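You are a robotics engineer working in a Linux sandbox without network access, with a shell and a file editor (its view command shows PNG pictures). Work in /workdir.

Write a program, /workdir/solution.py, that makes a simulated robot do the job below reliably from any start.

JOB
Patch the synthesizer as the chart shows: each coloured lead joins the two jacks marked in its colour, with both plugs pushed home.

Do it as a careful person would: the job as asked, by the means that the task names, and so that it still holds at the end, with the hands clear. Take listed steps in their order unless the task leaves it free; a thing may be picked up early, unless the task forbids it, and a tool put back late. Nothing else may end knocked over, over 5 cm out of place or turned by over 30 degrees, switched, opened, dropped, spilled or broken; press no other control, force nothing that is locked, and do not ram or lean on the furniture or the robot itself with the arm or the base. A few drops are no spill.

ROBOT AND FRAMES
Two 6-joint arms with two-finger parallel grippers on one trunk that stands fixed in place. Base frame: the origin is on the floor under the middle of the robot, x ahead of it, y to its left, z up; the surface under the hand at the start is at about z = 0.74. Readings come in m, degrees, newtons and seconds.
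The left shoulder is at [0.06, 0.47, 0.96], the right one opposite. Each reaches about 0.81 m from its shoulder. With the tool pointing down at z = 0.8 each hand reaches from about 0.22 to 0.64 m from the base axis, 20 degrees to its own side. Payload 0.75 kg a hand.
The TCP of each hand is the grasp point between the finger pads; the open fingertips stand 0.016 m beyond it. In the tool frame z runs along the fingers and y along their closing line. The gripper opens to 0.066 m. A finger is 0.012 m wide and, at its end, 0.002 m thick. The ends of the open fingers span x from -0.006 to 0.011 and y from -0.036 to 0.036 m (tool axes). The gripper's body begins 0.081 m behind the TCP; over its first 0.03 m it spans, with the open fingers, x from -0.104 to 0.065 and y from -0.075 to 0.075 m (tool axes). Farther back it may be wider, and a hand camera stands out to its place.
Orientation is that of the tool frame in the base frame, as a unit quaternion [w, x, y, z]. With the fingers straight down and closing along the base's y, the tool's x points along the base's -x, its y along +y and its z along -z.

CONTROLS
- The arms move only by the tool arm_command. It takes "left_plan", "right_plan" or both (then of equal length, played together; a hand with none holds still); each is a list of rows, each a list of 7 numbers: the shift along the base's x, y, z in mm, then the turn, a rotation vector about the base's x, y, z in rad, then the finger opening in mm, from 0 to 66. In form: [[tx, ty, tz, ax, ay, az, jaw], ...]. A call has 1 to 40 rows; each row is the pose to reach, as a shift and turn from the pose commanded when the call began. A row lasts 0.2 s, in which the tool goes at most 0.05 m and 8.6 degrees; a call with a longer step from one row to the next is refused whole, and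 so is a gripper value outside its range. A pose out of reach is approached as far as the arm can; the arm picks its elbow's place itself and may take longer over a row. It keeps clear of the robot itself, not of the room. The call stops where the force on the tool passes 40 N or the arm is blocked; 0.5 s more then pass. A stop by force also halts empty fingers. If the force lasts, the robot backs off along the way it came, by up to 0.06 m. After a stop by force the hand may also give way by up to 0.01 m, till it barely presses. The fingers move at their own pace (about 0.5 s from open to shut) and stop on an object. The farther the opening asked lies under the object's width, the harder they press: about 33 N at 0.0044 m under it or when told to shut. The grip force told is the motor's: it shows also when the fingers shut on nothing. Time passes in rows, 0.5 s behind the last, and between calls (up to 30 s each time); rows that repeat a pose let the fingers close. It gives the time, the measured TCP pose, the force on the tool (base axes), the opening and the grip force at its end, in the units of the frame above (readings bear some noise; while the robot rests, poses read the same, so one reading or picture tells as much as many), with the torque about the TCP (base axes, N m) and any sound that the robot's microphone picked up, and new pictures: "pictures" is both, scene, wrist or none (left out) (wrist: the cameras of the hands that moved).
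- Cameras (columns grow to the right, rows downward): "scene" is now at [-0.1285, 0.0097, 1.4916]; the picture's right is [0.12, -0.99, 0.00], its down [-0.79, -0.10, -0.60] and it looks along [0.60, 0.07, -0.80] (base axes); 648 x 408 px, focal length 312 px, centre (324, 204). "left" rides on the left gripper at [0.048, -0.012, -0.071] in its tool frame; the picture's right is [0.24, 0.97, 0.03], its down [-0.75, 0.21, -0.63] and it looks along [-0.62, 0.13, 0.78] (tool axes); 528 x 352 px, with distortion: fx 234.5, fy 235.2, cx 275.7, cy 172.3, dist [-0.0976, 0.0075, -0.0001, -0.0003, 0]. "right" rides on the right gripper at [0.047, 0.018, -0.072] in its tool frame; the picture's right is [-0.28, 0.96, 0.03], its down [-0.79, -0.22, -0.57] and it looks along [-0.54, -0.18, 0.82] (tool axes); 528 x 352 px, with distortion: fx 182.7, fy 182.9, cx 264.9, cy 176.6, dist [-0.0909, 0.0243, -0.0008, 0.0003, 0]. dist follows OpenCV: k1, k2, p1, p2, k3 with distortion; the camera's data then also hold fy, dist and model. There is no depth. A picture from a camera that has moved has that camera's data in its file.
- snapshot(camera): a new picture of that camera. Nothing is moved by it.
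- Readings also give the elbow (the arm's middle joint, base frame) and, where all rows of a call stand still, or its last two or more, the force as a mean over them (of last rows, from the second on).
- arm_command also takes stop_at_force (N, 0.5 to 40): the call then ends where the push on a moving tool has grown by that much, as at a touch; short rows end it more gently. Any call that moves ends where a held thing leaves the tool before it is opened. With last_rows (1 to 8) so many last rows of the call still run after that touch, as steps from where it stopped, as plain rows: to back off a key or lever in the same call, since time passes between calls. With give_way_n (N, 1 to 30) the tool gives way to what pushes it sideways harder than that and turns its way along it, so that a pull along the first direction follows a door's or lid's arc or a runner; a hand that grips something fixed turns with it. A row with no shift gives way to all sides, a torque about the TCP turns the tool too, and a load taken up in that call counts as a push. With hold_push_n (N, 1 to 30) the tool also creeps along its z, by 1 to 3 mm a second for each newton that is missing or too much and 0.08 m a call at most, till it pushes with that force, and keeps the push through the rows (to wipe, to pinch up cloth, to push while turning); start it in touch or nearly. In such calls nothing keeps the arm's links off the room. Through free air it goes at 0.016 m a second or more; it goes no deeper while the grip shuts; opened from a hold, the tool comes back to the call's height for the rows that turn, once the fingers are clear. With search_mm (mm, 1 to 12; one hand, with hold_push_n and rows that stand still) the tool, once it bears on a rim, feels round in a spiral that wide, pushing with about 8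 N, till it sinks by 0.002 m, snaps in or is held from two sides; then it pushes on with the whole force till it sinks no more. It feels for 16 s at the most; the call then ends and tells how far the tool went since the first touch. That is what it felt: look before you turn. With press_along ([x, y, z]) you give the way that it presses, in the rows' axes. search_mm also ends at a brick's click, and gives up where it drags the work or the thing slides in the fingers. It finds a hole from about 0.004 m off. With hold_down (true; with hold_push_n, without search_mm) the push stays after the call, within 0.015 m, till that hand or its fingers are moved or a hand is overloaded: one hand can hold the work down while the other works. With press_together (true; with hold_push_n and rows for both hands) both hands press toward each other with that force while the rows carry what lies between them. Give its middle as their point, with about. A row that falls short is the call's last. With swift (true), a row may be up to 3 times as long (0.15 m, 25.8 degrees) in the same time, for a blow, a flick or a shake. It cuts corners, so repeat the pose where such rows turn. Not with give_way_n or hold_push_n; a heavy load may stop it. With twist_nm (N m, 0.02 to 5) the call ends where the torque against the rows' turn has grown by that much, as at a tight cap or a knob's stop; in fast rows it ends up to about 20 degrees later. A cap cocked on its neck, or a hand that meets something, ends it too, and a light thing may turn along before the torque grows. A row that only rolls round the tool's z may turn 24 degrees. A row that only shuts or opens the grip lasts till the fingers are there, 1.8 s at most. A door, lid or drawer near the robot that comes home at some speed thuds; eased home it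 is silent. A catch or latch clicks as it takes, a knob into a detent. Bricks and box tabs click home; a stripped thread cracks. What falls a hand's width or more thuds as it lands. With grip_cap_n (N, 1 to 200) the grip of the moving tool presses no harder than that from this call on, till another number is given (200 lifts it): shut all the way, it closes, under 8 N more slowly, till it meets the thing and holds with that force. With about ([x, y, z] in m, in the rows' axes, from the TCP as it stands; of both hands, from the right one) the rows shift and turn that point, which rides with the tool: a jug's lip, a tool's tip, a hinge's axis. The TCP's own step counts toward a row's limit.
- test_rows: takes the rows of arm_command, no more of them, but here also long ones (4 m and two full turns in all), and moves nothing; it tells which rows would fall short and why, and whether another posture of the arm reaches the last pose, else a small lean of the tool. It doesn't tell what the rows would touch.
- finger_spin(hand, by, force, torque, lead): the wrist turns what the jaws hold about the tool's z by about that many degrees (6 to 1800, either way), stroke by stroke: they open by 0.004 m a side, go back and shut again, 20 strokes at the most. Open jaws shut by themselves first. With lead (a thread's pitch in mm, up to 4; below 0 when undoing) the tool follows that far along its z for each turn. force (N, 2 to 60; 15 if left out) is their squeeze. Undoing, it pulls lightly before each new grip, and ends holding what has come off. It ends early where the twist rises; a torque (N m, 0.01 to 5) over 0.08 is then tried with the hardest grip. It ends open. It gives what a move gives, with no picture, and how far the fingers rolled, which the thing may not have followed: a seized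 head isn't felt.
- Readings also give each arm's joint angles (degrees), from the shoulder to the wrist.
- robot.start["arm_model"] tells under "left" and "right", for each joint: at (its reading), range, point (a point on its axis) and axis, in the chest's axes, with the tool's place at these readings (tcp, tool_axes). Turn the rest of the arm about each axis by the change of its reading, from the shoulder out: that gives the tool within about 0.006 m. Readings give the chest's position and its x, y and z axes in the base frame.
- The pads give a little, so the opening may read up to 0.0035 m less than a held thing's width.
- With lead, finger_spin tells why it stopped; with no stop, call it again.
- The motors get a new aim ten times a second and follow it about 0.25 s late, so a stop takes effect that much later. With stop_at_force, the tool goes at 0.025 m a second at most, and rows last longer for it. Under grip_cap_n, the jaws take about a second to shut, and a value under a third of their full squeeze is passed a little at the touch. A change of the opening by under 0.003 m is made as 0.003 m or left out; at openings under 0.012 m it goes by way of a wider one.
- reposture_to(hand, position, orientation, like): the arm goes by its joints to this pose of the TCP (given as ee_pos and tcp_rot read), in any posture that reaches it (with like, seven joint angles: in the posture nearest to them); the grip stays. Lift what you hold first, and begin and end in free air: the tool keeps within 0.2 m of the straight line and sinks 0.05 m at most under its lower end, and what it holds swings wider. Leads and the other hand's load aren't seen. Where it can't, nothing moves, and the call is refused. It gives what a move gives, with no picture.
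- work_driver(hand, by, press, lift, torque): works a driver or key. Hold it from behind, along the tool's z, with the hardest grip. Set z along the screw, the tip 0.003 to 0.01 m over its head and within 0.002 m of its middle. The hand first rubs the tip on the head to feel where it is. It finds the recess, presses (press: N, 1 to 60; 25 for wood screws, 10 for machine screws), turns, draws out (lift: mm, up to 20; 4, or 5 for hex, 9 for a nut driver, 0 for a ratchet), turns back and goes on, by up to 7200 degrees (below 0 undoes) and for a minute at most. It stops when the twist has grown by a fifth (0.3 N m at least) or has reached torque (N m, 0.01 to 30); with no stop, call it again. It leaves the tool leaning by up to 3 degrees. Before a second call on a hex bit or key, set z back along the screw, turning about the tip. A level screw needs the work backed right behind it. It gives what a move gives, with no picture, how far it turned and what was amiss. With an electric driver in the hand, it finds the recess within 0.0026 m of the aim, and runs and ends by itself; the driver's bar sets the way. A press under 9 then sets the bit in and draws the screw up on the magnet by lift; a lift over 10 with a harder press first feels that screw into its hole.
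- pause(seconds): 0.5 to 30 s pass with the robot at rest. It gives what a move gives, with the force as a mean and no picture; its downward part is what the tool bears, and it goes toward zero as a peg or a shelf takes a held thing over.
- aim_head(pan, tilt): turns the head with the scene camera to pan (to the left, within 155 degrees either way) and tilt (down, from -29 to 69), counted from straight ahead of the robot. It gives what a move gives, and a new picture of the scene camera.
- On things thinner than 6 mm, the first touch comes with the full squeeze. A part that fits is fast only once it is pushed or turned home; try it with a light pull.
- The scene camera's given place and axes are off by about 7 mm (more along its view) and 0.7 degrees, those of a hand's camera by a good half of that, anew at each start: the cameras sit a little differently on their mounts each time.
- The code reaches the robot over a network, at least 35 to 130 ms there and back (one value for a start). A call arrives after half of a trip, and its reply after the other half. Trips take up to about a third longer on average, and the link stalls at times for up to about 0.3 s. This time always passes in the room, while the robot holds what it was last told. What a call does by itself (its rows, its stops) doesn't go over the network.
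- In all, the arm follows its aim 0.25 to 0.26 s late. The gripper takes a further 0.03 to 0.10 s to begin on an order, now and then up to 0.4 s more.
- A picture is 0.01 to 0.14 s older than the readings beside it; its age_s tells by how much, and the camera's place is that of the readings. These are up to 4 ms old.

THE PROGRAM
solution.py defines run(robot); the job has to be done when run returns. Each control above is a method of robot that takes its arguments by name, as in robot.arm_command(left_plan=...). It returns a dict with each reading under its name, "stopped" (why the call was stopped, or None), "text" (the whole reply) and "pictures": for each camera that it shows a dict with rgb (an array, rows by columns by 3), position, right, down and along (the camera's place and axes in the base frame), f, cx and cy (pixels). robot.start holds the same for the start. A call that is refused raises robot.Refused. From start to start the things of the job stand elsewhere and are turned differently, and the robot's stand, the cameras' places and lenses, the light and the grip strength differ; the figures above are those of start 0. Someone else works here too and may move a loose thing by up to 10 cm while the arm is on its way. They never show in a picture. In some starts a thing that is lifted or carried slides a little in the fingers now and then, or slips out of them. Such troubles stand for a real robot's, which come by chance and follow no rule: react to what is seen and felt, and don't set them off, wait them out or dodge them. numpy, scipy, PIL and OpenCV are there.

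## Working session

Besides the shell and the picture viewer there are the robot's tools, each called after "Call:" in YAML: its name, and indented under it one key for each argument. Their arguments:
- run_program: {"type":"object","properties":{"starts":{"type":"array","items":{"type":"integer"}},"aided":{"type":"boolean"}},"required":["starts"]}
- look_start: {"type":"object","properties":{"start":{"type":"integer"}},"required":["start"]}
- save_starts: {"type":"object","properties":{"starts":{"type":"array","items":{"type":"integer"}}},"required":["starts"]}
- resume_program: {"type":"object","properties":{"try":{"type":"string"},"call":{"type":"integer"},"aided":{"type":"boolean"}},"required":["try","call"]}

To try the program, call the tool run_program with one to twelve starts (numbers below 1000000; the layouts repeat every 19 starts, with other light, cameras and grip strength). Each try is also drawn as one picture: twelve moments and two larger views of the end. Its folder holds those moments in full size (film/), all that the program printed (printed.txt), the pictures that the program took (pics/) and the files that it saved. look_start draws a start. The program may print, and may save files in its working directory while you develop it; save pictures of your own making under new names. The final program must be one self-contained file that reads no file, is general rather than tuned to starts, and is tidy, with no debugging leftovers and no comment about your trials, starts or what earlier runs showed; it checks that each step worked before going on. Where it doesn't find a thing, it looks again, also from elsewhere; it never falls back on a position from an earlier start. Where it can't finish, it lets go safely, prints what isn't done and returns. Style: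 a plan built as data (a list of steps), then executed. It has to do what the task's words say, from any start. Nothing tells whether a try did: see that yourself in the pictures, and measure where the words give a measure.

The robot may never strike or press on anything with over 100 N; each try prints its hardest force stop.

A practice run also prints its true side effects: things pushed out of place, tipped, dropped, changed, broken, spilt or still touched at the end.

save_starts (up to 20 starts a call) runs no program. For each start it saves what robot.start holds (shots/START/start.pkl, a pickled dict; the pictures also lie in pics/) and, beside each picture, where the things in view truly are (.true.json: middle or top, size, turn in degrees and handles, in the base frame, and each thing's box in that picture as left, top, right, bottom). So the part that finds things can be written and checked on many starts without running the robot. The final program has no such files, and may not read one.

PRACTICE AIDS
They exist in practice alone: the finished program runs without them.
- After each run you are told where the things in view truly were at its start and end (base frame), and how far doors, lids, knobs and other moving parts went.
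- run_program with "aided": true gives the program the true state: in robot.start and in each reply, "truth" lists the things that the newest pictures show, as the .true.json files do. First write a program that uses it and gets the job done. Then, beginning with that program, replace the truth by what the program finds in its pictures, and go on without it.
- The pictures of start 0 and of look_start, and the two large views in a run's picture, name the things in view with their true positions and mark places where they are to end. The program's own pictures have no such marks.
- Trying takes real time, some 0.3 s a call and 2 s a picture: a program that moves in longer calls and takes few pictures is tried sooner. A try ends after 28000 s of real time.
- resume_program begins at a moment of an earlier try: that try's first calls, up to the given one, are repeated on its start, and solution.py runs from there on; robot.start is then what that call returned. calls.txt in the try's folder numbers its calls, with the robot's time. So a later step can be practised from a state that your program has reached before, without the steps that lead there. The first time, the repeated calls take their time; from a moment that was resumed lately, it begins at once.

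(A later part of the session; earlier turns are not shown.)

```bash
cd /workdir && cat src/plan.py && cat src/hand.py
```

```text
# ---------------------------------------------------------------------------------------------- the plan

Step = namedtuple("Step", "colour jacks later")    # join these jacks with this lead, and keep it off the later ones


def make_plan(pairs):
    """The steps, from right to left and from front to back. The left arm plugs in wherever it reaches, so the loops,
    which the right hand lays toward itself, stay behind the work."""
    def rank(colour):
        jacks = JACKS[list(pairs[colour])]
        return round(jacks.sum(axis=0) @ [1.2, 1, 0], 3), jacks[:, 1].min()

    order = sorted(pairs, key=rank)
    return [Step(colour, pairs[colour], [jack for other in order[i + 1:] for jack in pairs[other]])
            for i, colour in enumerate(order)]


def assign(rig, step):
    """The arm that does a step's plugging, and its jacks: first the one toward the other arm."""
    def cost(arm):
        return sum(plan_seating(rig, arm, jack)[1] for jack in step.jacks) - 0.5 * arm.side

    worker = min(rig.arms, key=cost)
    return worker, sorted(step.jacks, key=lambda jack: rig.room.jacks[jack, 1] * worker.side)


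def advance(rig, step, worker, jacks, failures):
    """The next action that a step needs, going by what the hands hold, and its arguments; None once it is done."""
    helper, jacks = rig.other(worker), [jack for jack in jacks if jack not in rig.room.seated]
    if worker.hold is READY:
        aid = catch_other_end if len(jacks) == 2 else take_cable
        return (plug_in, worker, step.colour, jacks[0]) if helper.hold or failures[aid] > 4 else (aid, worker, step.colour)
    if helper.hold is BY_CABLE:
        return lay_cable, helper, step.later
    if not jacks:
        return None,
    if worker.hold and helper.hold:
        return let_go, worker, WIDE
    if helper.hold:
        return hand_over, helper, step.colour, READY, plan_seating(rig, worker, jacks[0])[0][1]
    if worker.hold:
        return hand_over, worker, step.colour, BY_PIN, PIN_SLANT
    if len(jacks) == 1 and failures[pick_up] > 1 + failures[unplug]:
        return unplug, worker, step.colour
    return pick_up, step.colour, worker


def recover(rig):
    """After a trouble: note what the hands still hold, and take them back into free air."""
    for arm in rig.arms:
        if arm.hold and not arm.grips(arm.hold):
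            attempt(let_go, rig, arm, 25)
        attempt(rig.fix_aim, arm)
        attempt(drop_cable, rig, arm)
        if arm.tool[2, 3] < rig.room.panel[2, 3] + 0.12 or arm.stuck:
            attempt(withdraw, rig, arm, 2)
        arm.aim_known, arm.stuck = arm.aim_known and not arm.stuck, False
        attempt(rig.fix_aim, arm)


def empty_hands(rig):
    if all(arm.hold for arm in rig.arms):
        attempt(let_go, rig, min(rig.arms, key=lambda arm: arm.tool[2, 3]), WIDE)
    for arm in rig.arms:
        if arm.hold and not attempt(put_down, rig, arm):
            attempt(let_go, rig, arm, WIDE)
            recover(rig)


def carry_out(rig, step):
    """Work on a step until both its plugs are in, or too much has gone wrong."""
    rig.room.lead, failures, (worker, jacks) = step.colour, Counter(), assign(rig, step)
    while sum(failures.values()) < 16 and failures[pick_up] < 7:
        action, *arguments = advance(rig, step, worker, jacks, failures)
        if action is None:
            return
        rig.retries = failures[action]
        if action is unplug:
            failures[unplug], failures[catch_other_end] = failures[unplug] + 1, 1
        if not (attempt(action, rig, *arguments) and attempt(rig.check_holds)):
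            failures[action] += 1
            recover(rig)
            if action is hand_over and failures[action] % 5 == 0:
                empty_hands(rig)
    empty_hands(rig)


def run(robot):
    rig = Rig(robot)
    if not any(attempt(survey_room, rig) and attempt(study_chart, rig) for _ in range(3)):
        print("Not done: no lead is patched")
        return
    plan = make_plan(rig.room.pairs)
    for step in plan + plan:    # the second round takes up what the first had to leave
        carry_out(rig, step)
    if not attempt(travel, rig, {arm: parked(arm) for arm in rig.arms}):
        recover(rig)
    for step in plan:
        if any(jack not in rig.room.seated or jack in rig.room.loose for jack in step.jacks):
            print("Not done: the %s lead is not home in both its jacks" % step.colour)


# ---------------------------------------------------------------------------------------------- from hand to hand

PIN_SLANT = 1.25
PIVOT = -0.008 * UP    # the point about which a plug turns between the fingertips
FINGER_EDGE = 0.010    # the tool's x at the edge of the fingers that faces the camera
BLOOM = 1.02           # so much larger a plug looks between the dark fingers


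def upright(values):
    """Plug poses from place, lean about x and y, and the heading of the hand that holds it."""
    return pose(turn(values[..., 3:6] * LEVEL) @ leaning(values[..., 5], 0), values[..., :3])


def rolled(plug, angle):
    return plug @ pose(about(Z, -angle))


def dangling(arm, place):
    """A plug that hangs straight down, for an arm that comes to it from its shoulder."""
    return pose(leaning(bearing(place - arm.kin.shoulder), 0), place)


def holding(arm, plug):
    """Joint angles that bring the held plug to a pose."""
    return arm.kin.solve(plug @ inverse(arm.held))


def droop(room, plug):
    """How plainly the cable leaves a plug away from the hand on its x side, from -1 to 1."""
    pull = -UP if room.anchor is None else unit(unit((room.jacks[room.anchor] - plug[..., :3, 3]) * LEVEL) * 0.5 - UP)
    return -dot(pull, plug[..., :3, 0])


def ill_hung(room, catcher, plugs):
    """The cost of a lead's end not hanging just above the loops, over the table and where it is easy to catch."""
    ends = hanging(plugs, room.size)[:, -2]
    local = apply(inverse(room.panel), ends)
    return (excess(-local[:, 0], 0.04, 0.04) + excess(-ends[:, 0], -0.38, 0.07) + ((local[:, 2] - 0.17) / 0.02) ** 2
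            + excess(-room.loop_gap(ends - UP * 0.035), -0.045, 0.02) + excess(length(ends - catcher.kin.shoulder), 0.69, 0.03))


def spare_cable(room, plug):
    return slack(room.tail(plug), room.tail(room.home(room.anchor)))


def meeting_place(room, side):
    return [0.4, 0.1 * side, 1.23] if room.anchor is None else room.jacks[room.anchor] + [-0.14, 0, 0.18]


def ill_placed(room, catcher, plugs):
    """The cost of places for the hands to meet at a plug."""
    if room.anchor is None:
        return ill_hung(room, catcher, plugs)
    return excess(spare_cable(room, plugs), 0.06, 0.03) + (length(plugs[:, :3, 3] - meeting_place(room, 0)) / 0.08) ** 2


def see_plug(rig, arm, colour, shots, guesses, spread, drift, part=WHOLE):
    """Add a new shot to the earlier ones, and fit the plug to them all, from one guess after another until it is plain."""
    shots.insert(0, rig.shot(arm, colour, part))
    guesses, most, best = np.reshape(guesses, (-1, 4, 4)), 0.44 - 0.05 * min(rig.retries, 3), None
    for guess in guesses:
        plug, scores = find_plug(shots, guess, spread, drift)
        astray = length(apply(inverse(guess), plug[:3, 3]) / spread[2:])
        oddness = 0.15 * length(guess[:3, 2] - guesses[0, :3, 2]) + excess(astray, 1.5, 4.5)
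        score = scores[0] + 0.2 * max(scores[1:], default=0) - oddness * (len(guesses) > 1)
        if score > most:
            most, best = score + 0.02, plug
        if score > 0.7:
            break
    if best is None:
        raise Trouble("the %s hand does not see the %s plug" % (arm.hand, colour))
    return best


def plan_take(rig, arm, plug, hold, slant):
    """How an arm best takes a plug that is in the air: the plug's pose rolled to suit, and the slant."""
    def cost(v):
        near, far = (arm.kin.solve(grasp(rolled(plug, v[:, 0]), hold, v[:, 1], short)) for short in (0, 0.05))
        return (crowding(rig, {arm: near}, {arm: hold.jaw}) + arm.kin.strain(far) + ((v[:, 1] - slant) / hold.freedom) ** 2
                + 0.3 * length(far - arm.q) + (v[:, 0] / 0.3) ** 2)

    roll, slant = feasible(rig, cost, [0, slant], [0.6, 0.7 * hold.freedom], 200, 5)
    return rolled(plug, roll), slant


def side_view(rig, arm, plug, hold, slant, short, fixed=None, aside=0.6):
    """Joint angles from which an arm sees a plug from another side than it will take it from."""
    shares = np.array([-1, -0.75, -0.5, 0.5, 0.75, 1])
    postures = arm.kin.solve(grasp(rolled(plug, shares * aside), hold, slant, short))
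    costs = crowding(rig, {arm: postures}, wary=0.01, fixed=fixed) - 2.4 * np.abs(shares) - rig.retries * DICE.random(6)
    if costs.min() > UNBEARABLE:
        raise Trouble("there is no room for the %s hand to look" % arm.hand)
    return postures[np.argmin(costs)]


def take(rig, arm, hold, slant, plug, play):
    rig.go(arm, grasp(plug, hold, slant, 0.015), grasp(plug, hold, slant), speed=0.04)
    close_on(rig, arm, hold, plug, plug[:3, 0], play)


def plan_meeting(rig, giver, hold, slant):
    """Where a hand takes a plug over: the plug's pose as the giver holds it, as the taker will, and the slant."""
    room, taker = rig.room, rig.other(giver)

    def cost(v):
        given = upright(v)
        taken = rolled(given, v[:, 6] - v[:, 5])
        postures = {giver: holding(giver, given), taker: taker.kin.solve(grasp(taken, hold, v[:, 7]))}
        total = (crowding(rig, postures, {giver: 1000 * giver.hold.width + 10, taker: hold.jaw})
                 + sum(taker.kin.strain(taker.kin.solve(grasp(taken, hold, v[:, 7], short))) for short in (-0.012, 0.06))
                 + giver.kin.strain(holding(giver, given @ pose(position=[0.04, 0, 0]))) + ((v[:, 7] - slant) / hold.freedom) ** 2
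                 + excess(-droop(room, given), -0.1, 0.1) + excess(np.cos(v[:, 6] - v[:, 5]), -0.3, 0.15))
        if hold is READY:
            total += (excess(-droop(room, taken), -0.15, 0.1) + excess(-np.cos(v[:, 6] - v[:, 5]), 0.8, 0.2)
                      + length(v[:, 3:5] if room.anchor is None else (v[:, 3:5] - [0.16 * taker.side, 0.37]) / 0.15) ** 2)
        return total + ill_placed(room, giver if hold is READY else taker, given)

    place = meeting_place(room, taker.side)
    leans = [(0, 0.2)] if hold is READY else [(0, 0.3), (0, 1.2), (0.8 * giver.side, 0.5)]
    guesses = [[*place, *lean, -giver.side * a, giver.side * (2.1 - a), slant] for lean in leans for a in (0.6, 1.4)]
    values = feasible(rig, cost, guesses, [0.05, 0.06, 0.03, 0.2, 0.2, 0.4, 0.4, hold.freedom], 800, 14)
    return upright(values), rolled(upright(values), values[6] - values[5]), values[7]


def see_own(rig, arm, colour, guess, spread):
    """The pose in the tool's frame of a plug between the fingers, or None. A white one takes on any colour there."""
    view, size = rig.look(arm).at(arm.mount), rig.room.size

    def behind_finger(places):
        passing = view.eye + (places - view.eye) * (FINGER_EDGE - view.eye[0]) / (places[:, :1] - view.eye[0])
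        return (places[:, 0] < FINGER_EDGE) & (passing[:, 1] * np.sign(view.eye[1]) > BODY_RADIUS * size - 0.0004)

    if colour == "white":
        core = sample(view.rgb, view.project(apply(guess, np.outer(np.linspace(-0.034, -0.002, 10), UP)))).astype(np.float32)
        view.rgb = view.rgb * (110 / arm.tint.gain / (1 + core[np.argsort(core.sum(axis=1))[5:]].mean(axis=0)))
    shot = Shot(view, arm.tint, colour, size * BLOOM, OWN, KNOWN)
    shot.leave_out(guess, behind_finger)
    plug, scores = find_plug([shot], guess, spread)
    return plug if scores[0] > 0.25 else None


def see_held(rig, arm, colour, doubt=0.002):
    """Where a hand sees its own plug, which is unsure by `doubt` along the plug, and how far it has slid (None: not seen)."""
    held = see_own(rig, arm, colour, centred(arm.held, arm.hold), [0.002, 0.015, 0.002, 0.001, doubt])
    if held is None:
        return arm.held, None
    sight, change = unit(held[:3, 3] - arm.mount[:3, 3]), apply(held, PIVOT) - apply(arm.held, PIVOT)
    weights = held[:3, :3] * [1, 1, 0.002 / doubt]
    back = dot(sight @ weights, change @ weights) / (1.5 + length(sight @ weights) ** 2)
    return shifted(held, -sight * back), abs(np.cross(sight, change)[1])


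def see_slant(rig, arm, colour, doubt):
    """A hand's own camera cannot tell how its plug slants, but the other hand's can."""
    guess = arm.tool @ arm.held
    plug, scores = find_plug([rig.shot(rig.other(arm), colour, FRONT_ONLY)], guess, [doubt, 0.003, 0.003, 0.003, 0.003])
    if scores[0] > 0.45:
        arm.held = arm.held @ pose(about(Y, np.arcsin(dot(plug[:3, 2], guess[:3, 0]))), PIVOT) @ pose(position=-PIVOT)
    arm.held, slid = see_held(rig, arm, colour, 0.025 * doubt)
    station = apply(inverse(arm.held), UP * READY.depth)[2]
    if not ((slid is not None or scores[0] > 0.45) and 0.21 < arm.held[0, 2] < 0.56 and abs(station - READY.station) < 0.007):
        arm.hold = ASKEW


def show_plug(rig, arm, colour):
    """Hold a plug that may have turned in the fingers before the other hand's camera."""
    helper = rig.other(arm)
    beside = pose(position=[-0.01, -0.04 * np.sign(helper.mount[1, 3]) * bool(helper.hold), 0])

    def postures(v):
        tool = grasp(rolled(upright(v), v[..., 6] - v[..., 5]), BY_PIN, v[..., 7], 0.055) @ beside
        return {arm: holding(arm, upright(v)), helper: helper.kin.solve(tool)}

    def cost(v):
        return (crowding(rig, postures(v), wary=0.01) + (np.cos(v[:, 6] - v[:, 5]) / 0.3 + 1) ** 2
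                + ((v[:, 7] - PIN_SLANT) / 0.3) ** 2 + 5 * dot(v[:, 3:5], v[:, 3:5])
                + 0.5 * ill_placed(rig.room, helper, upright(v)))

    helper.jaw = 0.0 if helper.hold else WIDE
    travel(rig, postures(feasible(rig, cost, [*meeting_place(rig.room, 0), 0, 0, -arm.side, arm.side, PIN_SLANT],
                                  [0.05, 0.06, 0.03, 0.2, 0.2, 0.4, 0.4, 0.2], 600, 12)), 0.15)
    see_slant(rig, arm, colour, 0.25)


def hand_over(rig, giver, colour, hold, slant):
    """Pass the plug that one hand holds to the other hand. That hand looks until two of its views agree."""
    taker, pivot = rig.other(giver), UP * giver.hold.station
    if rig.retries % 3 == 2:
        giver.held = giver.gripped    # it may wrongly have been seen as turned
    given, taken, slant = plan_meeting(rig, giver, hold, slant)
    taker.jaw, shots, offering = hold.jaw + 16, [], holding(giver, given)
    travel(rig, {giver: offering, taker: side_view(rig, taker, taken, hold, slant, 0.07, offering)}, 0.15)
    rig.call("pause", seconds=0.5)
    guesses = given @ pose(about(Y, np.array([0, 0.4, -0.4, 0.8, -0.8, 1.2, -1.2, 1.6, -1.6])), pivot) @ pose(position=-pivot)
    plug = see_plug(rig, taker, colour, shots, guesses, [0.2, 0.07, 0.007, 0.007, 0.007], 0.0005, giver.hold.part)
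    if dot(plug[:3, 2], given[:3, 2]) < np.cos(0.35):
        giver.held = centred(inverse(giver.tool) @ plug, giver.hold)
        raise Trouble("the %s plug has turned in the %s hand" % (colour, giver.hand))
    plug, slant = plan_take(rig, taker, pose(frame(plug[:3, 2], taken[:3, 0]), plug[:3, 3]), hold, slant)
    taker.jaw = hold.jaw
    for look in range(3):
        if look == 1:
            rig.move({taker: [side_view(rig, taker, plug, hold, slant, 0.03, aside=0.35)]}, 0.06)
        else:
            rig.go(taker, *grasp(plug, hold, slant, np.array([0.05, 0.025])[bool(look):]))
        before, plug = plug, see_plug(rig, taker, colour, shots, plug, [0.1, 0.1, 0.004, 0.004, 0.004], 0.0005, giver.hold.part)
        del shots[1:]
        if length(plug[:3, 2] - before[:3, 2]) < 0.1 and length(plug[:3, 3] - before[:3, 3]) < 0.007:
            break
    take(rig, taker, hold, slant, plug, 0.00058 + 0.00015 * rig.retries if hold is READY else 0.0025)
    let_go(rig, giver, 1000 * giver.hold.width + 10)
    rig.go(giver, shifted(giver.tool, given[:3, 0] * 0.025))
    giver.jaw = WIDE if hold is READY else giver.jaw
    rig.go(giver, shifted(giver.tool, given[:3, 0] * 0.015))
    if hold is READY:
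        see_slant(rig, taker, colour, 0.08)


def watch_swing(rig, arm, colour, plug):
    """A dangling plug's pose amid its swing, and how far it swings toward the hand and away."""
    seen, phases = [], []
    for _ in range(4):
        phases.append(rig.call("pause", seconds=0.65)["time"] * np.sqrt(9.81 / CABLE_LENGTH))
        seen.append(see_plug(rig, arm, colour, [], plug, [0.04, 0.06, 0.008, 0.008, 0.002], 0.001))
    terms = np.vstack([vector(1, np.cos(phases), np.sin(phases)), 0.1 * np.eye(3)[1:]])
    waves = np.linalg.lstsq(terms, np.vstack([apply(inverse(plug), np.array(seen)[:, :3, 3]), np.zeros((2, 3))]))[0]
    return pose(frame(np.mean(seen, axis=0)[:3, 2], plug[:3, 0]), apply(plug, waves[0])), length(waves[1:, 0])


def hang_anew(rig, worker):
    """Let the lead dangle in another place."""
    helper = rig.other(worker)

    def cost(v):
        return (crowding(rig, {worker: holding(worker, upright(v))}, wary=0.02, fixed=parked(helper))
                + ill_hung(rig.room, helper, upright(v)) + excess(-droop(rig.room, upright(v)), -0.15, 0.1)
                + 4 * dot(v[:, 3:5], v[:, 3:5]))

    values = feasible(rig, cost, [*meeting_place(rig.room, 0), 0, 0.2, -0.8 * worker.side], [0.03, 0.04, 0.03, 0.2, 0.2, 0.4])
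    travel(rig, {worker: holding(worker, upright(values)), helper: parked(helper)}, 0.15)


def catch_other_end(rig, worker, colour):
    """While the working hand holds one plug up, the other hand takes the dangling one by its pin."""
    helper, shots = rig.other(worker), []
    if rig.retries or ill_hung(rig.room, helper, (worker.tool @ worker.held)[None]) > 6:
        hang_anew(rig, worker)
    plug = dangling(helper, hanging(worker.tool @ worker.held, rig.room.size)[-2])
    plug, slant = plan_take(rig, helper, plug, BY_PIN, PIN_SLANT)
    helper.jaw = WIDE
    travel(rig, {helper: side_view(rig, helper, shifted(plug, UP * 0.035), BY_PIN, 1.1, 0.08)})
    crooks = pose(turn(0.6 * np.vstack([np.zeros(3), heading(np.arange(6))])), -UP * 0.05) @ pose(position=UP * 0.05)
    plug = see_plug(rig, helper, colour, shots, plug @ crooks, [0.15, 0.15, 0.025, 0.025, 0.015], 0.004)
    for short in (0.05, 0.025):
        plug, slant = plan_take(rig, helper, plug, BY_PIN, PIN_SLANT)
        travel(rig, {helper: helper.kin.solve(grasp(plug, BY_PIN, slant, short))}, 0.1)
        plug = see_plug(rig, helper, colour, shots, plug, [0.15, 0.15, 0.008, 0.008, 0.006], 0.004)
    for _ in range(6):
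        plug, swing = watch_swing(rig, helper, colour, plug)
        if swing < 0.004:
            break
    helper.jaw = BY_PIN.jaw
    take(rig, helper, BY_PIN, slant, shifted(plug, plug[:3, 0] * 0.0015), 0.004)


def take_cable(rig, worker, colour):
    """While the working hand draws the cable out from the first plug, the other hand takes its middle."""
    room, helper = rig.room, rig.other(worker)
    foot = room.tail(room.home(room.anchor))[:3, 3]

    def middles(v):
        chord = room.tail(upright(v))[..., :3, 3] - foot
        return pose(frame(-chord, -heading(v[..., 6])), foot + 0.44 * chord + UP * 0.025)

    def cost(v):
        near, far = (helper.kin.solve(grasp(middles(v), BY_CABLE, v[:, 7], short)) for short in (-0.02, 0.07))
        return (crowding(rig, {worker: holding(worker, upright(v)), helper: near}, {helper: BY_CABLE.jaw}, 0.03)
                + arm_crowding(room, helper, far, WIDE, 0.02) + excess(np.abs(near[:, 3::2]), 2.0, 0.3).sum(axis=1)
                + excess(spare_cable(room, upright(v)), 0.03, 0.01) + excess(-droop(room, upright(v)), -0.3, 0.15)
                + dot(v[:, 3:5], v[:, 3:5]) + ((v[:, 7] - PIN_SLANT) / BY_CABLE.freedom) ** 2
                + ((v[:, 2] - foot[2] - 0.17) / 0.03) ** 2)

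    guess = [*foot + [-0.12, 0.08 * worker.side, 0.17], 0, 0.4, -0.8 * worker.side, 0.8 * worker.side, PIN_SLANT]
    values = feasible(rig, cost, guess, [0.05, 0.06, 0.03, 0.2, 0.2, 0.4, 0.4, 0.2], 600, 12)
    helper.jaw, middle, offering = WIDE, middles(values), holding(worker, upright(values))
    travel(rig, {worker: offering, helper: side_view(rig, helper, middle, BY_CABLE, values[7], 0.08, offering)}, 0.15)
    shot = rig.shot(helper, colour)
    points, plain = trace_cable(shot, apply(middle, np.outer(np.linspace(-0.025, 0.025, 11), UP)),
                                unit(np.cross(middle[:3, 2], middle[:3, 3] - shot.view.eye)))
    travel(rig, {helper: helper.kin.solve(grasp(middle, BY_CABLE, values[7], 0.07))}, 0.1)
    points, again = trace_cable(rig.shot(helper, colour), points, unit(points - shot.view.eye))
    if min(plain, again) < 0.33:
        raise Trouble("the %s hand does not see the %s cable" % (helper.hand, colour))
    middle, slant = plan_take(rig, helper, pose(frame(points[-1] - points[0], middle[:3, 0]), points[5]), BY_CABLE, PIN_SLANT)
    helper.jaw = BY_CABLE.jaw
    rig.go(helper, grasp(middle, BY_CABLE, slant, 0.035), grasp(middle, BY_CABLE, slant))
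    close_on(rig, helper, BY_CABLE, middle, middle[:3, 0])
```

```bash
cd /workdir && cat src/room.py
```

```text
# ---------------------------------------------------------------------------------------------- keeping clear

def finger_balls():
    """Balls that fill a shut finger: x, y, z, radius."""
    balls = []
    for back in (0.001, 0.005, 0.011, 0.019, 0.03, 0.044, 0.06):
        radius = 0.001 + 0.125 * back
        for x in np.linspace(-0.002 - 0.535 * back + radius, 0.008 + 0.293 * back - radius, 3):
            balls.append((x, 0.25 * back, 0.016 - back, radius))
    return np.array(balls)


FINGER = finger_balls()
ROUGH_FINGER = np.array([(3, 2, 8, 8), (0, 7, -12, 16), (-4, 14, -45, 28)]) / 1000
HAND = np.array([(49, 0, -72, 22), (30, 0, -95, 20), (-45, 0, -108, 24), (-82, 0, -107, 29), (0, 0, -135, 35),
                 (0, 0, -170, 32)] + [(0, y, -100, 27) for y in (-54, -18, 18, 54)]) / 1000
# Where on a hand a loop can hook, and the way on which it slides off: fingers, camera, housing, the crossbar's ends.
HOOKS = np.array([[(0, 0, -0.015), (0, 0, 1)], [(0.04, 0, -0.085), (1, 0, 0)], [(-0.07, 0, -0.115), (-1, 0, 0)],
                  [(0, 0.065, -0.115), (0, 1, 0)], [(0, -0.065, -0.115), (0, -1, 0)]])
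PLUG_BALLS = np.array([(0, 0, -19, 6.6), (0, 0, -6, 6.6), (0, 0, 11, 3), (0, 0, 25, 3)]) / 1000
PLATFORM_EDGE, PLATFORM_TOP, WALLS = 0.20, 0.835, 0.66
CABLE_BEND, LOOP_HEIGHT, LOOP_SWAY = 0.022, 0.14, 0.07
LEGS = (0.131, 0.161)    # free cable between a hand that holds its middle and the first plug, and the second
UNBEARABLE = 60          # the cost of a posture at which it is not taken


def arm_balls(arm, q, jaw, rough):
    """Centres, radii and wished clearances of balls that fill an arm from the elbow on; if rough, with its plug."""
    elbow, wrist, tool = arm.kin.chain(q)
    finger, hand = (ROUGH_FINGER if rough else FINGER) + [0, jaw / 2000, 0, 0], HAND.copy()
    hand[:2, 1] = arm.mount[1, 3]
    local = np.vstack([finger, finger * [1, -1, 1, 1], hand])
    if rough and arm.hold:
        local = np.vstack([local, np.column_stack([apply(arm.held, PLUG_BALLS[:, :3]), PLUG_BALLS[:, 3]])])
    forearm = wrist[:, None] + np.linspace(0, 0.8, 5)[:, None] * (elbow - wrist)[:, None]
    wished = np.clip(0.0025 - 0.11 * local[:, 2], 0.001, 0.015)
    return np.hstack([apply(tool, local[:, :3]), forearm]), np.r_[local[:, 3], [0.038] * 5], np.r_[wished, [0.015] * 5]


def hanging(plug, size):
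    """Points along a lead that hangs from a plug; the last two are the other plug's front face and tip."""
    tail = -plug[..., :3, 2]
    along = np.r_[0.02, 0.045, 0.07, 0.1, 0.14, 0.18, 0.22, 0.26, CABLE_LENGTH + np.cumsum([0, TAIL_LENGTH, PIN_LENGTH]) * size]
    first = np.arccos(np.clip(-tail[..., 2:], -1, 1))
    angle = 4 * np.arctan(np.tan(first / 4) * np.exp(-along / CABLE_BEND))
    out = 2 * CABLE_BEND * (np.sin(first / 2) - np.sin(angle / 2))
    drop = along - 2 * CABLE_BEND * (np.cos(angle / 2) - np.cos(first / 2))
    return (apply(plug, -UP * TAIL_LENGTH * size)[..., None, :]
            + out[..., None] * unit(tail * LEVEL)[..., None, :] - drop[..., None] * UP)


def slack(first, last, cable=CABLE_LENGTH):
    """How much of a length of cable is to spare between two poses that it leaves against their z."""
    chord = last[..., :3, 3] - first[..., :3, 3]
    bends = sum(1 - np.sqrt(0.501 - 0.5 * dot(unit(chord), axis)) for axis in (first[..., :3, 2], -last[..., :3, 2]))
    return cable - length(chord) - 2 * CABLE_BEND * bends


def leg_slacks(tails, middle):
    """The same for the stretches from the plugs' tails to the cable's middle."""
    return [slack(*leg) for leg in zip(tails, (middle @ pose(about(X, np.pi)), middle), LEGS)]


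def spanning(*tails):
    """Points between which the cable runs from one plug's tail to the other's: taut, and sagging."""
    share = np.linspace(0.1, 0.9, 7)[:, None]
    first, last = (apply(tail, -UP * CABLE_BEND)[..., None, :] for tail in tails)
    taut = first + share * (last - first)
    return np.hstack([taut, taut - UP * share * (1 - share) * np.sqrt(np.maximum(slack(*tails), 0))[:, None, None]])


def least_share(points, radii, wished, others, other_radii, other_wished):
    """The least clearance between two sets of balls, as a share of the wished one."""
    squares = dot(points, points)[..., None] + dot(others, others)[:, None] - 2 * points @ others.swapaxes(1, 2)
    return ((np.sqrt(np.abs(squares)) - np.add.outer(radii, other_radii)) / np.add.outer(wished, other_wished)).min(axis=(1, 2))


def nearness(share):
    """The cost of a clearance that is this share of the wished one."""
    return 4 * np.clip(1 - share, 0, 1) ** 2 + 25 * np.log1p(np.maximum(0.3 - share, 0))


def from_nearest(points, places):
    """Level distance from points to the nearest of some places."""
    if not len(places):
        return np.ones(points.shape[:-1])
    places, points = np.array(places)[:, :2], points[..., :2]
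    return np.sqrt(np.abs(dot(points, points) + (dot(places, places) - 2 * points @ places.T).min(axis=-1)))


class Room:
    """The synthesizer with the plugs in it, the chart and the table."""

    def __init__(self, panel, size):
        self.panel, self.size = panel, size
        self.chart, self.chart_size = None, 1.0
        self.pairs = None         # colour: its two jacks, as the chart shows them
        self.lead = None          # the colour at hand
        self.seated = {}          # jack: colour
        self.loose = set()        # jacks whose plugs did not snap home
        self.tries = Counter()    # jack: failed tries
        self.loops = []           # places in the panel's frame over which the laid loops stand

    @property
    def ends(self):
        """The jacks that hold the lead at hand."""
        return [jack for jack, colour in self.seated.items() if colour == self.lead]

    @property
    def anchor(self):
        """The jack that holds one end of the lead at hand, while its other end is still out."""
        return self.ends[0] if len(self.ends) == 1 else None

    @property
    def table(self):
        return self.panel[2, 3] - CASE_HEIGHT * self.size

    @property
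    def jacks(self):
        return apply(self.panel, JACKS * self.size)

    def home(self, jack, forward=0.0):
        """The pose of a plug that is pushed home."""
        return pose(leaning(forward, 0), self.jacks[jack])

    def tail(self, plug):
        return plug @ pose(position=-UP * TAIL_LENGTH * self.size)

    def chart_gap(self, points):
        local = apply(inverse(self.chart), points) / self.chart_size
        return box_gap(local, [0, -CHART_SIDE, -0.1], [CHART_HEIGHT, CHART_SIDE, 0])

    def gap(self, points):
        """Distance from points to the nearest hard thing but the table."""
        local = apply(inverse(self.panel), points) / self.size
        case = box_gap(local, [CASE_FRONT, -CASE_SIDE, -1], [CASE_BACK, CASE_SIDE, 0])
        knobs = box_gap(local, KNOBS[-1] - [0.01, 0.01, 1], KNOBS[0] + [0.01, 0.01, 0.02])
        plugs = box_gap(np.stack([from_nearest(local, JACKS[list(self.seated)]), local[..., 2]], -1), -1, [BODY_RADIUS, 0.03])
        chart, platform = self.chart_gap(points), box_gap(points[..., ::2], -1, [PLATFORM_EDGE, PLATFORM_TOP])
        return np.min([self.size * np.min([case, knobs, plugs], axis=0), chart, platform, WALLS - np.abs(points[..., 1])], axis=0)

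    def loop_gap(self, points):
        """Distance from points to the space that the cables of the seated plugs may fill; a hand in it may get hooked."""
        local = apply(inverse(self.panel), points)
        feet = np.maximum(from_nearest(local, JACKS[list(self.seated)] * self.size) - 0.045, local[..., 2] - 0.1)
        crowns = np.hypot(from_nearest(local, self.loops), np.maximum(local[..., 2] + LOOP_SWAY - LOOP_HEIGHT, 0)) - LOOP_SWAY
        return np.minimum(feet, crowns)

    def shows_table(self, eye, points, panel_too):
        """Which points on the table are not hidden from an eye by the chart (or the synthesizer)."""
        def crossing(plane, size):
            start, ends = apply(inverse(plane), eye), apply(inverse(plane), points)
            return (start + (ends - start) * start[2] / (start[2] - ends[..., 2:]))[..., :2] / size

        clear = box_gap(crossing(self.chart, self.chart_size), [0, -CHART_SIDE], [CHART_HEIGHT, CHART_SIDE]) > 0.003
        case = box_gap(crossing(self.panel, self.size), [CASE_FRONT - 0.03, -CASE_SIDE], [CASE_BACK, CASE_SIDE]) < 0
        return clear & ~(case & panel_too)


def arm_crowding(room, arm, q, jaw, wary=0.0, wading=0.014):
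    """How near rows of joint angles bring an arm to its limits and to things. `wary` (m) wishes more room;
    `wading` (m) is how deep it may go into the loops at little cost."""
    points, radii, wished = arm_balls(arm, q, jaw, wary)
    gaps = np.minimum(room.gap(points), points[..., 2] - room.table) - radii
    bulk = radii > (0.015 if jaw > 30 else 0.019)
    return (arm.kin.strain(q) + nearness((gaps / (wished + wary)).min(axis=1)) + excess(-gaps.min(axis=1), 0.005, 0.002)
            + 8 * np.log1p(excess((radii[bulk] - room.loop_gap(points[:, bulk])).max(axis=1), -wary / 2, wading) / 8))


def crowding(rig, postures, jaws=None, wary=0.0, fixed=None):
    """The same for postures {arm: joint angles}, with the lead and with the other arm, which stays (or is at `fixed`)."""
    room, cost, shapes, tools = rig.room, 0.0, {}, {}
    for arm in rig.arms:
        q = np.atleast_2d(postures.get(arm, arm.q if fixed is None else fixed))
        jaw = (jaws or {}).get(arm, max(arm.jaw, arm.opening * 1000))
        points, radii, wished = arm_balls(arm, q, jaw, wary)
        shapes[arm], tools[arm] = (points, radii, wished + 0.001 + wary / 2), arm.kin.forward(q)
        if arm in postures:
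            cost = cost + arm_crowding(room, arm, q, jaw, wary)
    if np.min(length(shapes[rig.arms[0]][0][:, 0] - shapes[rig.arms[1]][0][:, 0])) < 0.45:
        cost = cost + nearness(least_share(*shapes[rig.arms[0]], *shapes[rig.arms[1]]))
    plugs = {arm: tools[arm] @ arm.held for arm in rig.arms if arm.hold}
    middles = [plugs.pop(arm) for arm in rig.arms if arm.hold is BY_CABLE]
    tails = [room.tail(plug) for plug in [*map(room.home, room.ends), *plugs.values()]][:2]
    if middles:
        return cost + sum(excess(-spare, -0.02, 0.008) for spare in leg_slacks(tails, middles[0]))
    if plugs and len(tails) > 1:
        cable = spanning(*tails)
        cameras = [apply(tools[arm], arm.mount[:3, 3]) for arm in rig.arms]
        snag = sum(excess(-length(cable - camera[:, None]).min(axis=1), -0.075, 0.015) for camera in cameras)
        return cost + 6 * np.log1p(snag / 6) + excess(-slack(*tails), -0.025, 0.015)
    for arm, plug in plugs.items():
        lead = hanging(plug, room.size)
        lead[..., 2] = np.maximum(lead[..., 2], room.table)
        gaps, cable = np.minimum(room.gap(lead), room.loop_gap(lead)).min(axis=1), lead[:, :None if wary else -3]
        cost = cost + (arm in postures) * np.log1p(excess(-gaps, -0.02 - wary / 2, 0.012))
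        cost = cost + 0.3 * nearness(least_share(cable, [CABLE_RADIUS], [0.008], *shapes[rig.other(arm)]))
    return cost


def held_back(arm, goal, most):
    """Whether something twists a hand that should be free, or keeps it more than `most` (m) from its goal."""
    return length((arm.kin.forward(goal) - arm.tool)[:3, 3]) > most or length(arm.moment) > 0.31


def follow(rig, paths, speed):
    """Move along paths. A hand that sets out from among the loops stops on its way, to feel whether one has hooked on it."""
    stops = set()
    for arm, path in paths.items():
        hooks = apply(arm.kin.forward(np.vstack([arm.q, path])), HOOKS[:, 0])
        gone = (length(hooks[1:] - hooks[0]) * (rig.room.loop_gap(hooks[0]) < 0.05)).max(axis=1)
        stops |= {np.argmax(gone > way) + 1 for way in (0.05, 0.1, 0.15, 0.2) if gone.max() > way + 0.03} | {len(path)}
    for first, last in zip([0] + sorted(stops), sorted(stops)):
        rig.move({arm: path[first:last] for arm, path in paths.items()}, speed)
        rig.check_holds()
        for arm, path in paths.items():
            arm.stuck = held_back(arm, path[last - 1], 0.02 if arm.hold is BY_CABLE else 0.011)
            if arm.stuck:
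                raise Trouble("something holds the %s arm back" % arm.hand)


def travel(rig, goals, speed=0.2):
    """Take arms to joint angles {arm: angles} together, on a curve that keeps clear of things."""
    arms, share = list(goals), np.linspace(0, 1, 19)[1:, None]
    bows = np.hstack([3 * share * (1 - share) ** 2, 3 * share ** 2 * (1 - share)])

    def curves(values):
        bulges = values.reshape(-1, len(arms), 2, 6)
        return {arm: arm.q + share * (goals[arm] - arm.q) + bows @ bulges[:, i] for i, arm in enumerate(arms)}

    def along(values, wary=0.02):
        return crowding(rig, {arm: q.reshape(-1, 6) for arm, q in curves(values).items()}, wary=wary).reshape(len(values), -1)

    values = np.zeros(12 * len(arms))
    costs = along(values[None])[0]
    if np.any(costs > 1 + np.maximum(costs[0] * (1 - 4 * share[:, 0] ** 2), costs[-1] * (1 - 4 * (1 - share[:, 0]) ** 2))):
        for spread in (0.3, 0.6, 1.0):
            values = minimise(lambda v: along(v).mean(axis=1) + 0.075 / spread * dot(v, v),
                              values, [spread] * len(values), 150, 7)[0]
            if along(values[None], 0.0).max() < 20 + max(crowding(rig, {arm: arm.q for arm in arms}), crowding(rig, goals)):
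                break
        else:
            raise Trouble("there is no clear way for the %s arm" % arms[0].hand)
    follow(rig, {arm: q[0] for arm, q in curves(values[None]).items()}, speed)


def feasible(rig, cost, centres, spread, count=600, rounds=8):
    """The values that cost least; after a failure, others that cost little more."""
    whim, phases = 0.4 * min(rig.retries, 3), DICE.uniform(0, 2 * np.pi, len(spread))
    values, least = minimise(lambda v: cost(v) + whim * np.cos(v / spread + phases).sum(axis=1), centres, spread, count, rounds)
    if least > UNBEARABLE:
        raise Trouble("no posture of the arms was found")
    return values


def nearby(rig, arm, tool, play):
    """Joint angles for a tool pose, or for one about `play` (m) from it that is easier to reach."""
    spread = np.repeat([12 * play, play], 3)

    def cost(v):
        q = arm.kin.solve(nudged(tool, v))
        return arm_crowding(rig.room, arm, q, arm.jaw) + 4 * length(v / spread) ** 2 + length(q - arm.q) ** 2

    return arm.kin.solve(nudged(tool, minimise(cost, np.zeros(6), spread, 200, 6)[0]))


def find_hook(room, arm):
    """Which hook of a hand, pulled at from which lead's foot, best explains the force and torque on it; None if none does."""
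    def felt(force, moment):    # in units of the joints' friction
        return np.r_[arm.kin.torques(arm.q, arm.tool[:3, 3], force)[:3] / [0.8, 1.5, 2.3], moment / 0.13]

    def misfit(hook, foot):
        place = apply(arm.tool, HOOKS[hook, 0])
        pattern = unit(felt(foot - place, np.cross(place - arm.tool[:3, 3], foot - place)))
        return (((length(foot - place) - 0.16) / 0.025) ** 2 - max(dot(pattern, felt(arm.force, arm.moment)), 0) ** 2
                + 2 * excess(unit(foot - place) @ arm.tool[:3, :3] @ HOOKS[hook, 1], 0.7, 0.3) + 2 * DICE.random())

    feet = [room.jacks[[jack for jack in room.seated if room.seated[jack] == colour]].mean(axis=0) + UP * TAIL_LENGTH
            for colour in dict.fromkeys(room.seated.values())]
    least, hook, lead = min([(misfit(hook, foot), hook, lead) for hook in range(len(HOOKS)) for lead, foot in enumerate(feet)],
                            default=(0, 0, 0))
    return (hook, feet[lead]) if least < -4 else None


def shed_cable(rig, arm, hook, foot):
    """Ease the cable that pulls at a hook and point that hook at the cable's foot. Gives the way on which it then comes off."""
    if arm.hold is BY_PIN and rig.other(arm).hold:
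        let_go(rig, arm, BY_PIN.jaw)    # the fingers may have shut round it
    tool = arm.tool
    place, outward = apply(tool, HOOKS[hook, 0]), tool[:3, :3] @ HOOKS[hook, 1]

    def postures(v):
        return arm.kin.solve(pose(turn(v[..., :3]), place + v[..., 3:]) @ shifted(tool, -place))

    def cost(v):
        pulls = foot - place - v[:, 3:]
        return (sum(crowding(rig, {arm: postures(v * share)}, wary=0.01) for share in (0.5, 1)) / 2
                + 30 * (1 - dot(turn(v[:, :3]) @ outward, unit(pulls))) + 3 * length(unit(pulls) + UP) ** 2
                + ((length(pulls) - length(foot - place) + 0.02) / 0.005) ** 2 + 1.5 * length(postures(v) - arm.q) ** 2)

    values = minimise(cost, np.zeros(6), [0.5, 0.5, 0.5, 0.04, 0.04, 0.04], 800, 14)[0]
    rig.move({arm: postures(np.outer([0, 0.25, 0.5, 0.75, 1], values))}, 0.08, free=False)
    return unit(place + values[3:] - foot)


def withdraw(rig, arm, steps):
    """Raise a hand step by step as far as its lead allows, feeling whether a cable has hooked on it."""
    way, free = unit(UP - arm.tool[:3, 2] * LEVEL * 0.6), 0
    for _ in range(steps + 12):
        hooked = arm.stuck and find_hook(rig.room, arm)
        if hooked:
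            way, steps = shed_cable(rig, arm, *hooked), 4
        goal = nearby(rig, arm, shifted(arm.tool, way * (0.016 if arm.stuck else 0.028)), 0.003)
        if (arm.hold or arm.stuck) and crowding(rig, {arm: goal}) > crowding(rig, {arm: arm.q}) + 3:
            return
        rig.move({arm: [goal]}, 0.08, free=False)
        arm.stuck = held_back(arm, goal, 0.0085)
        free = 0 if arm.stuck else free + 1
        if free == steps:
            return
    raise Trouble("a cable holds the %s hand back" % arm.hand)


def parked(arm):
    return arm.kin.solve(pose(leaning(-0.2 * arm.side, 0.35), [0.37, 0.42 * arm.side, 1.12]))
```

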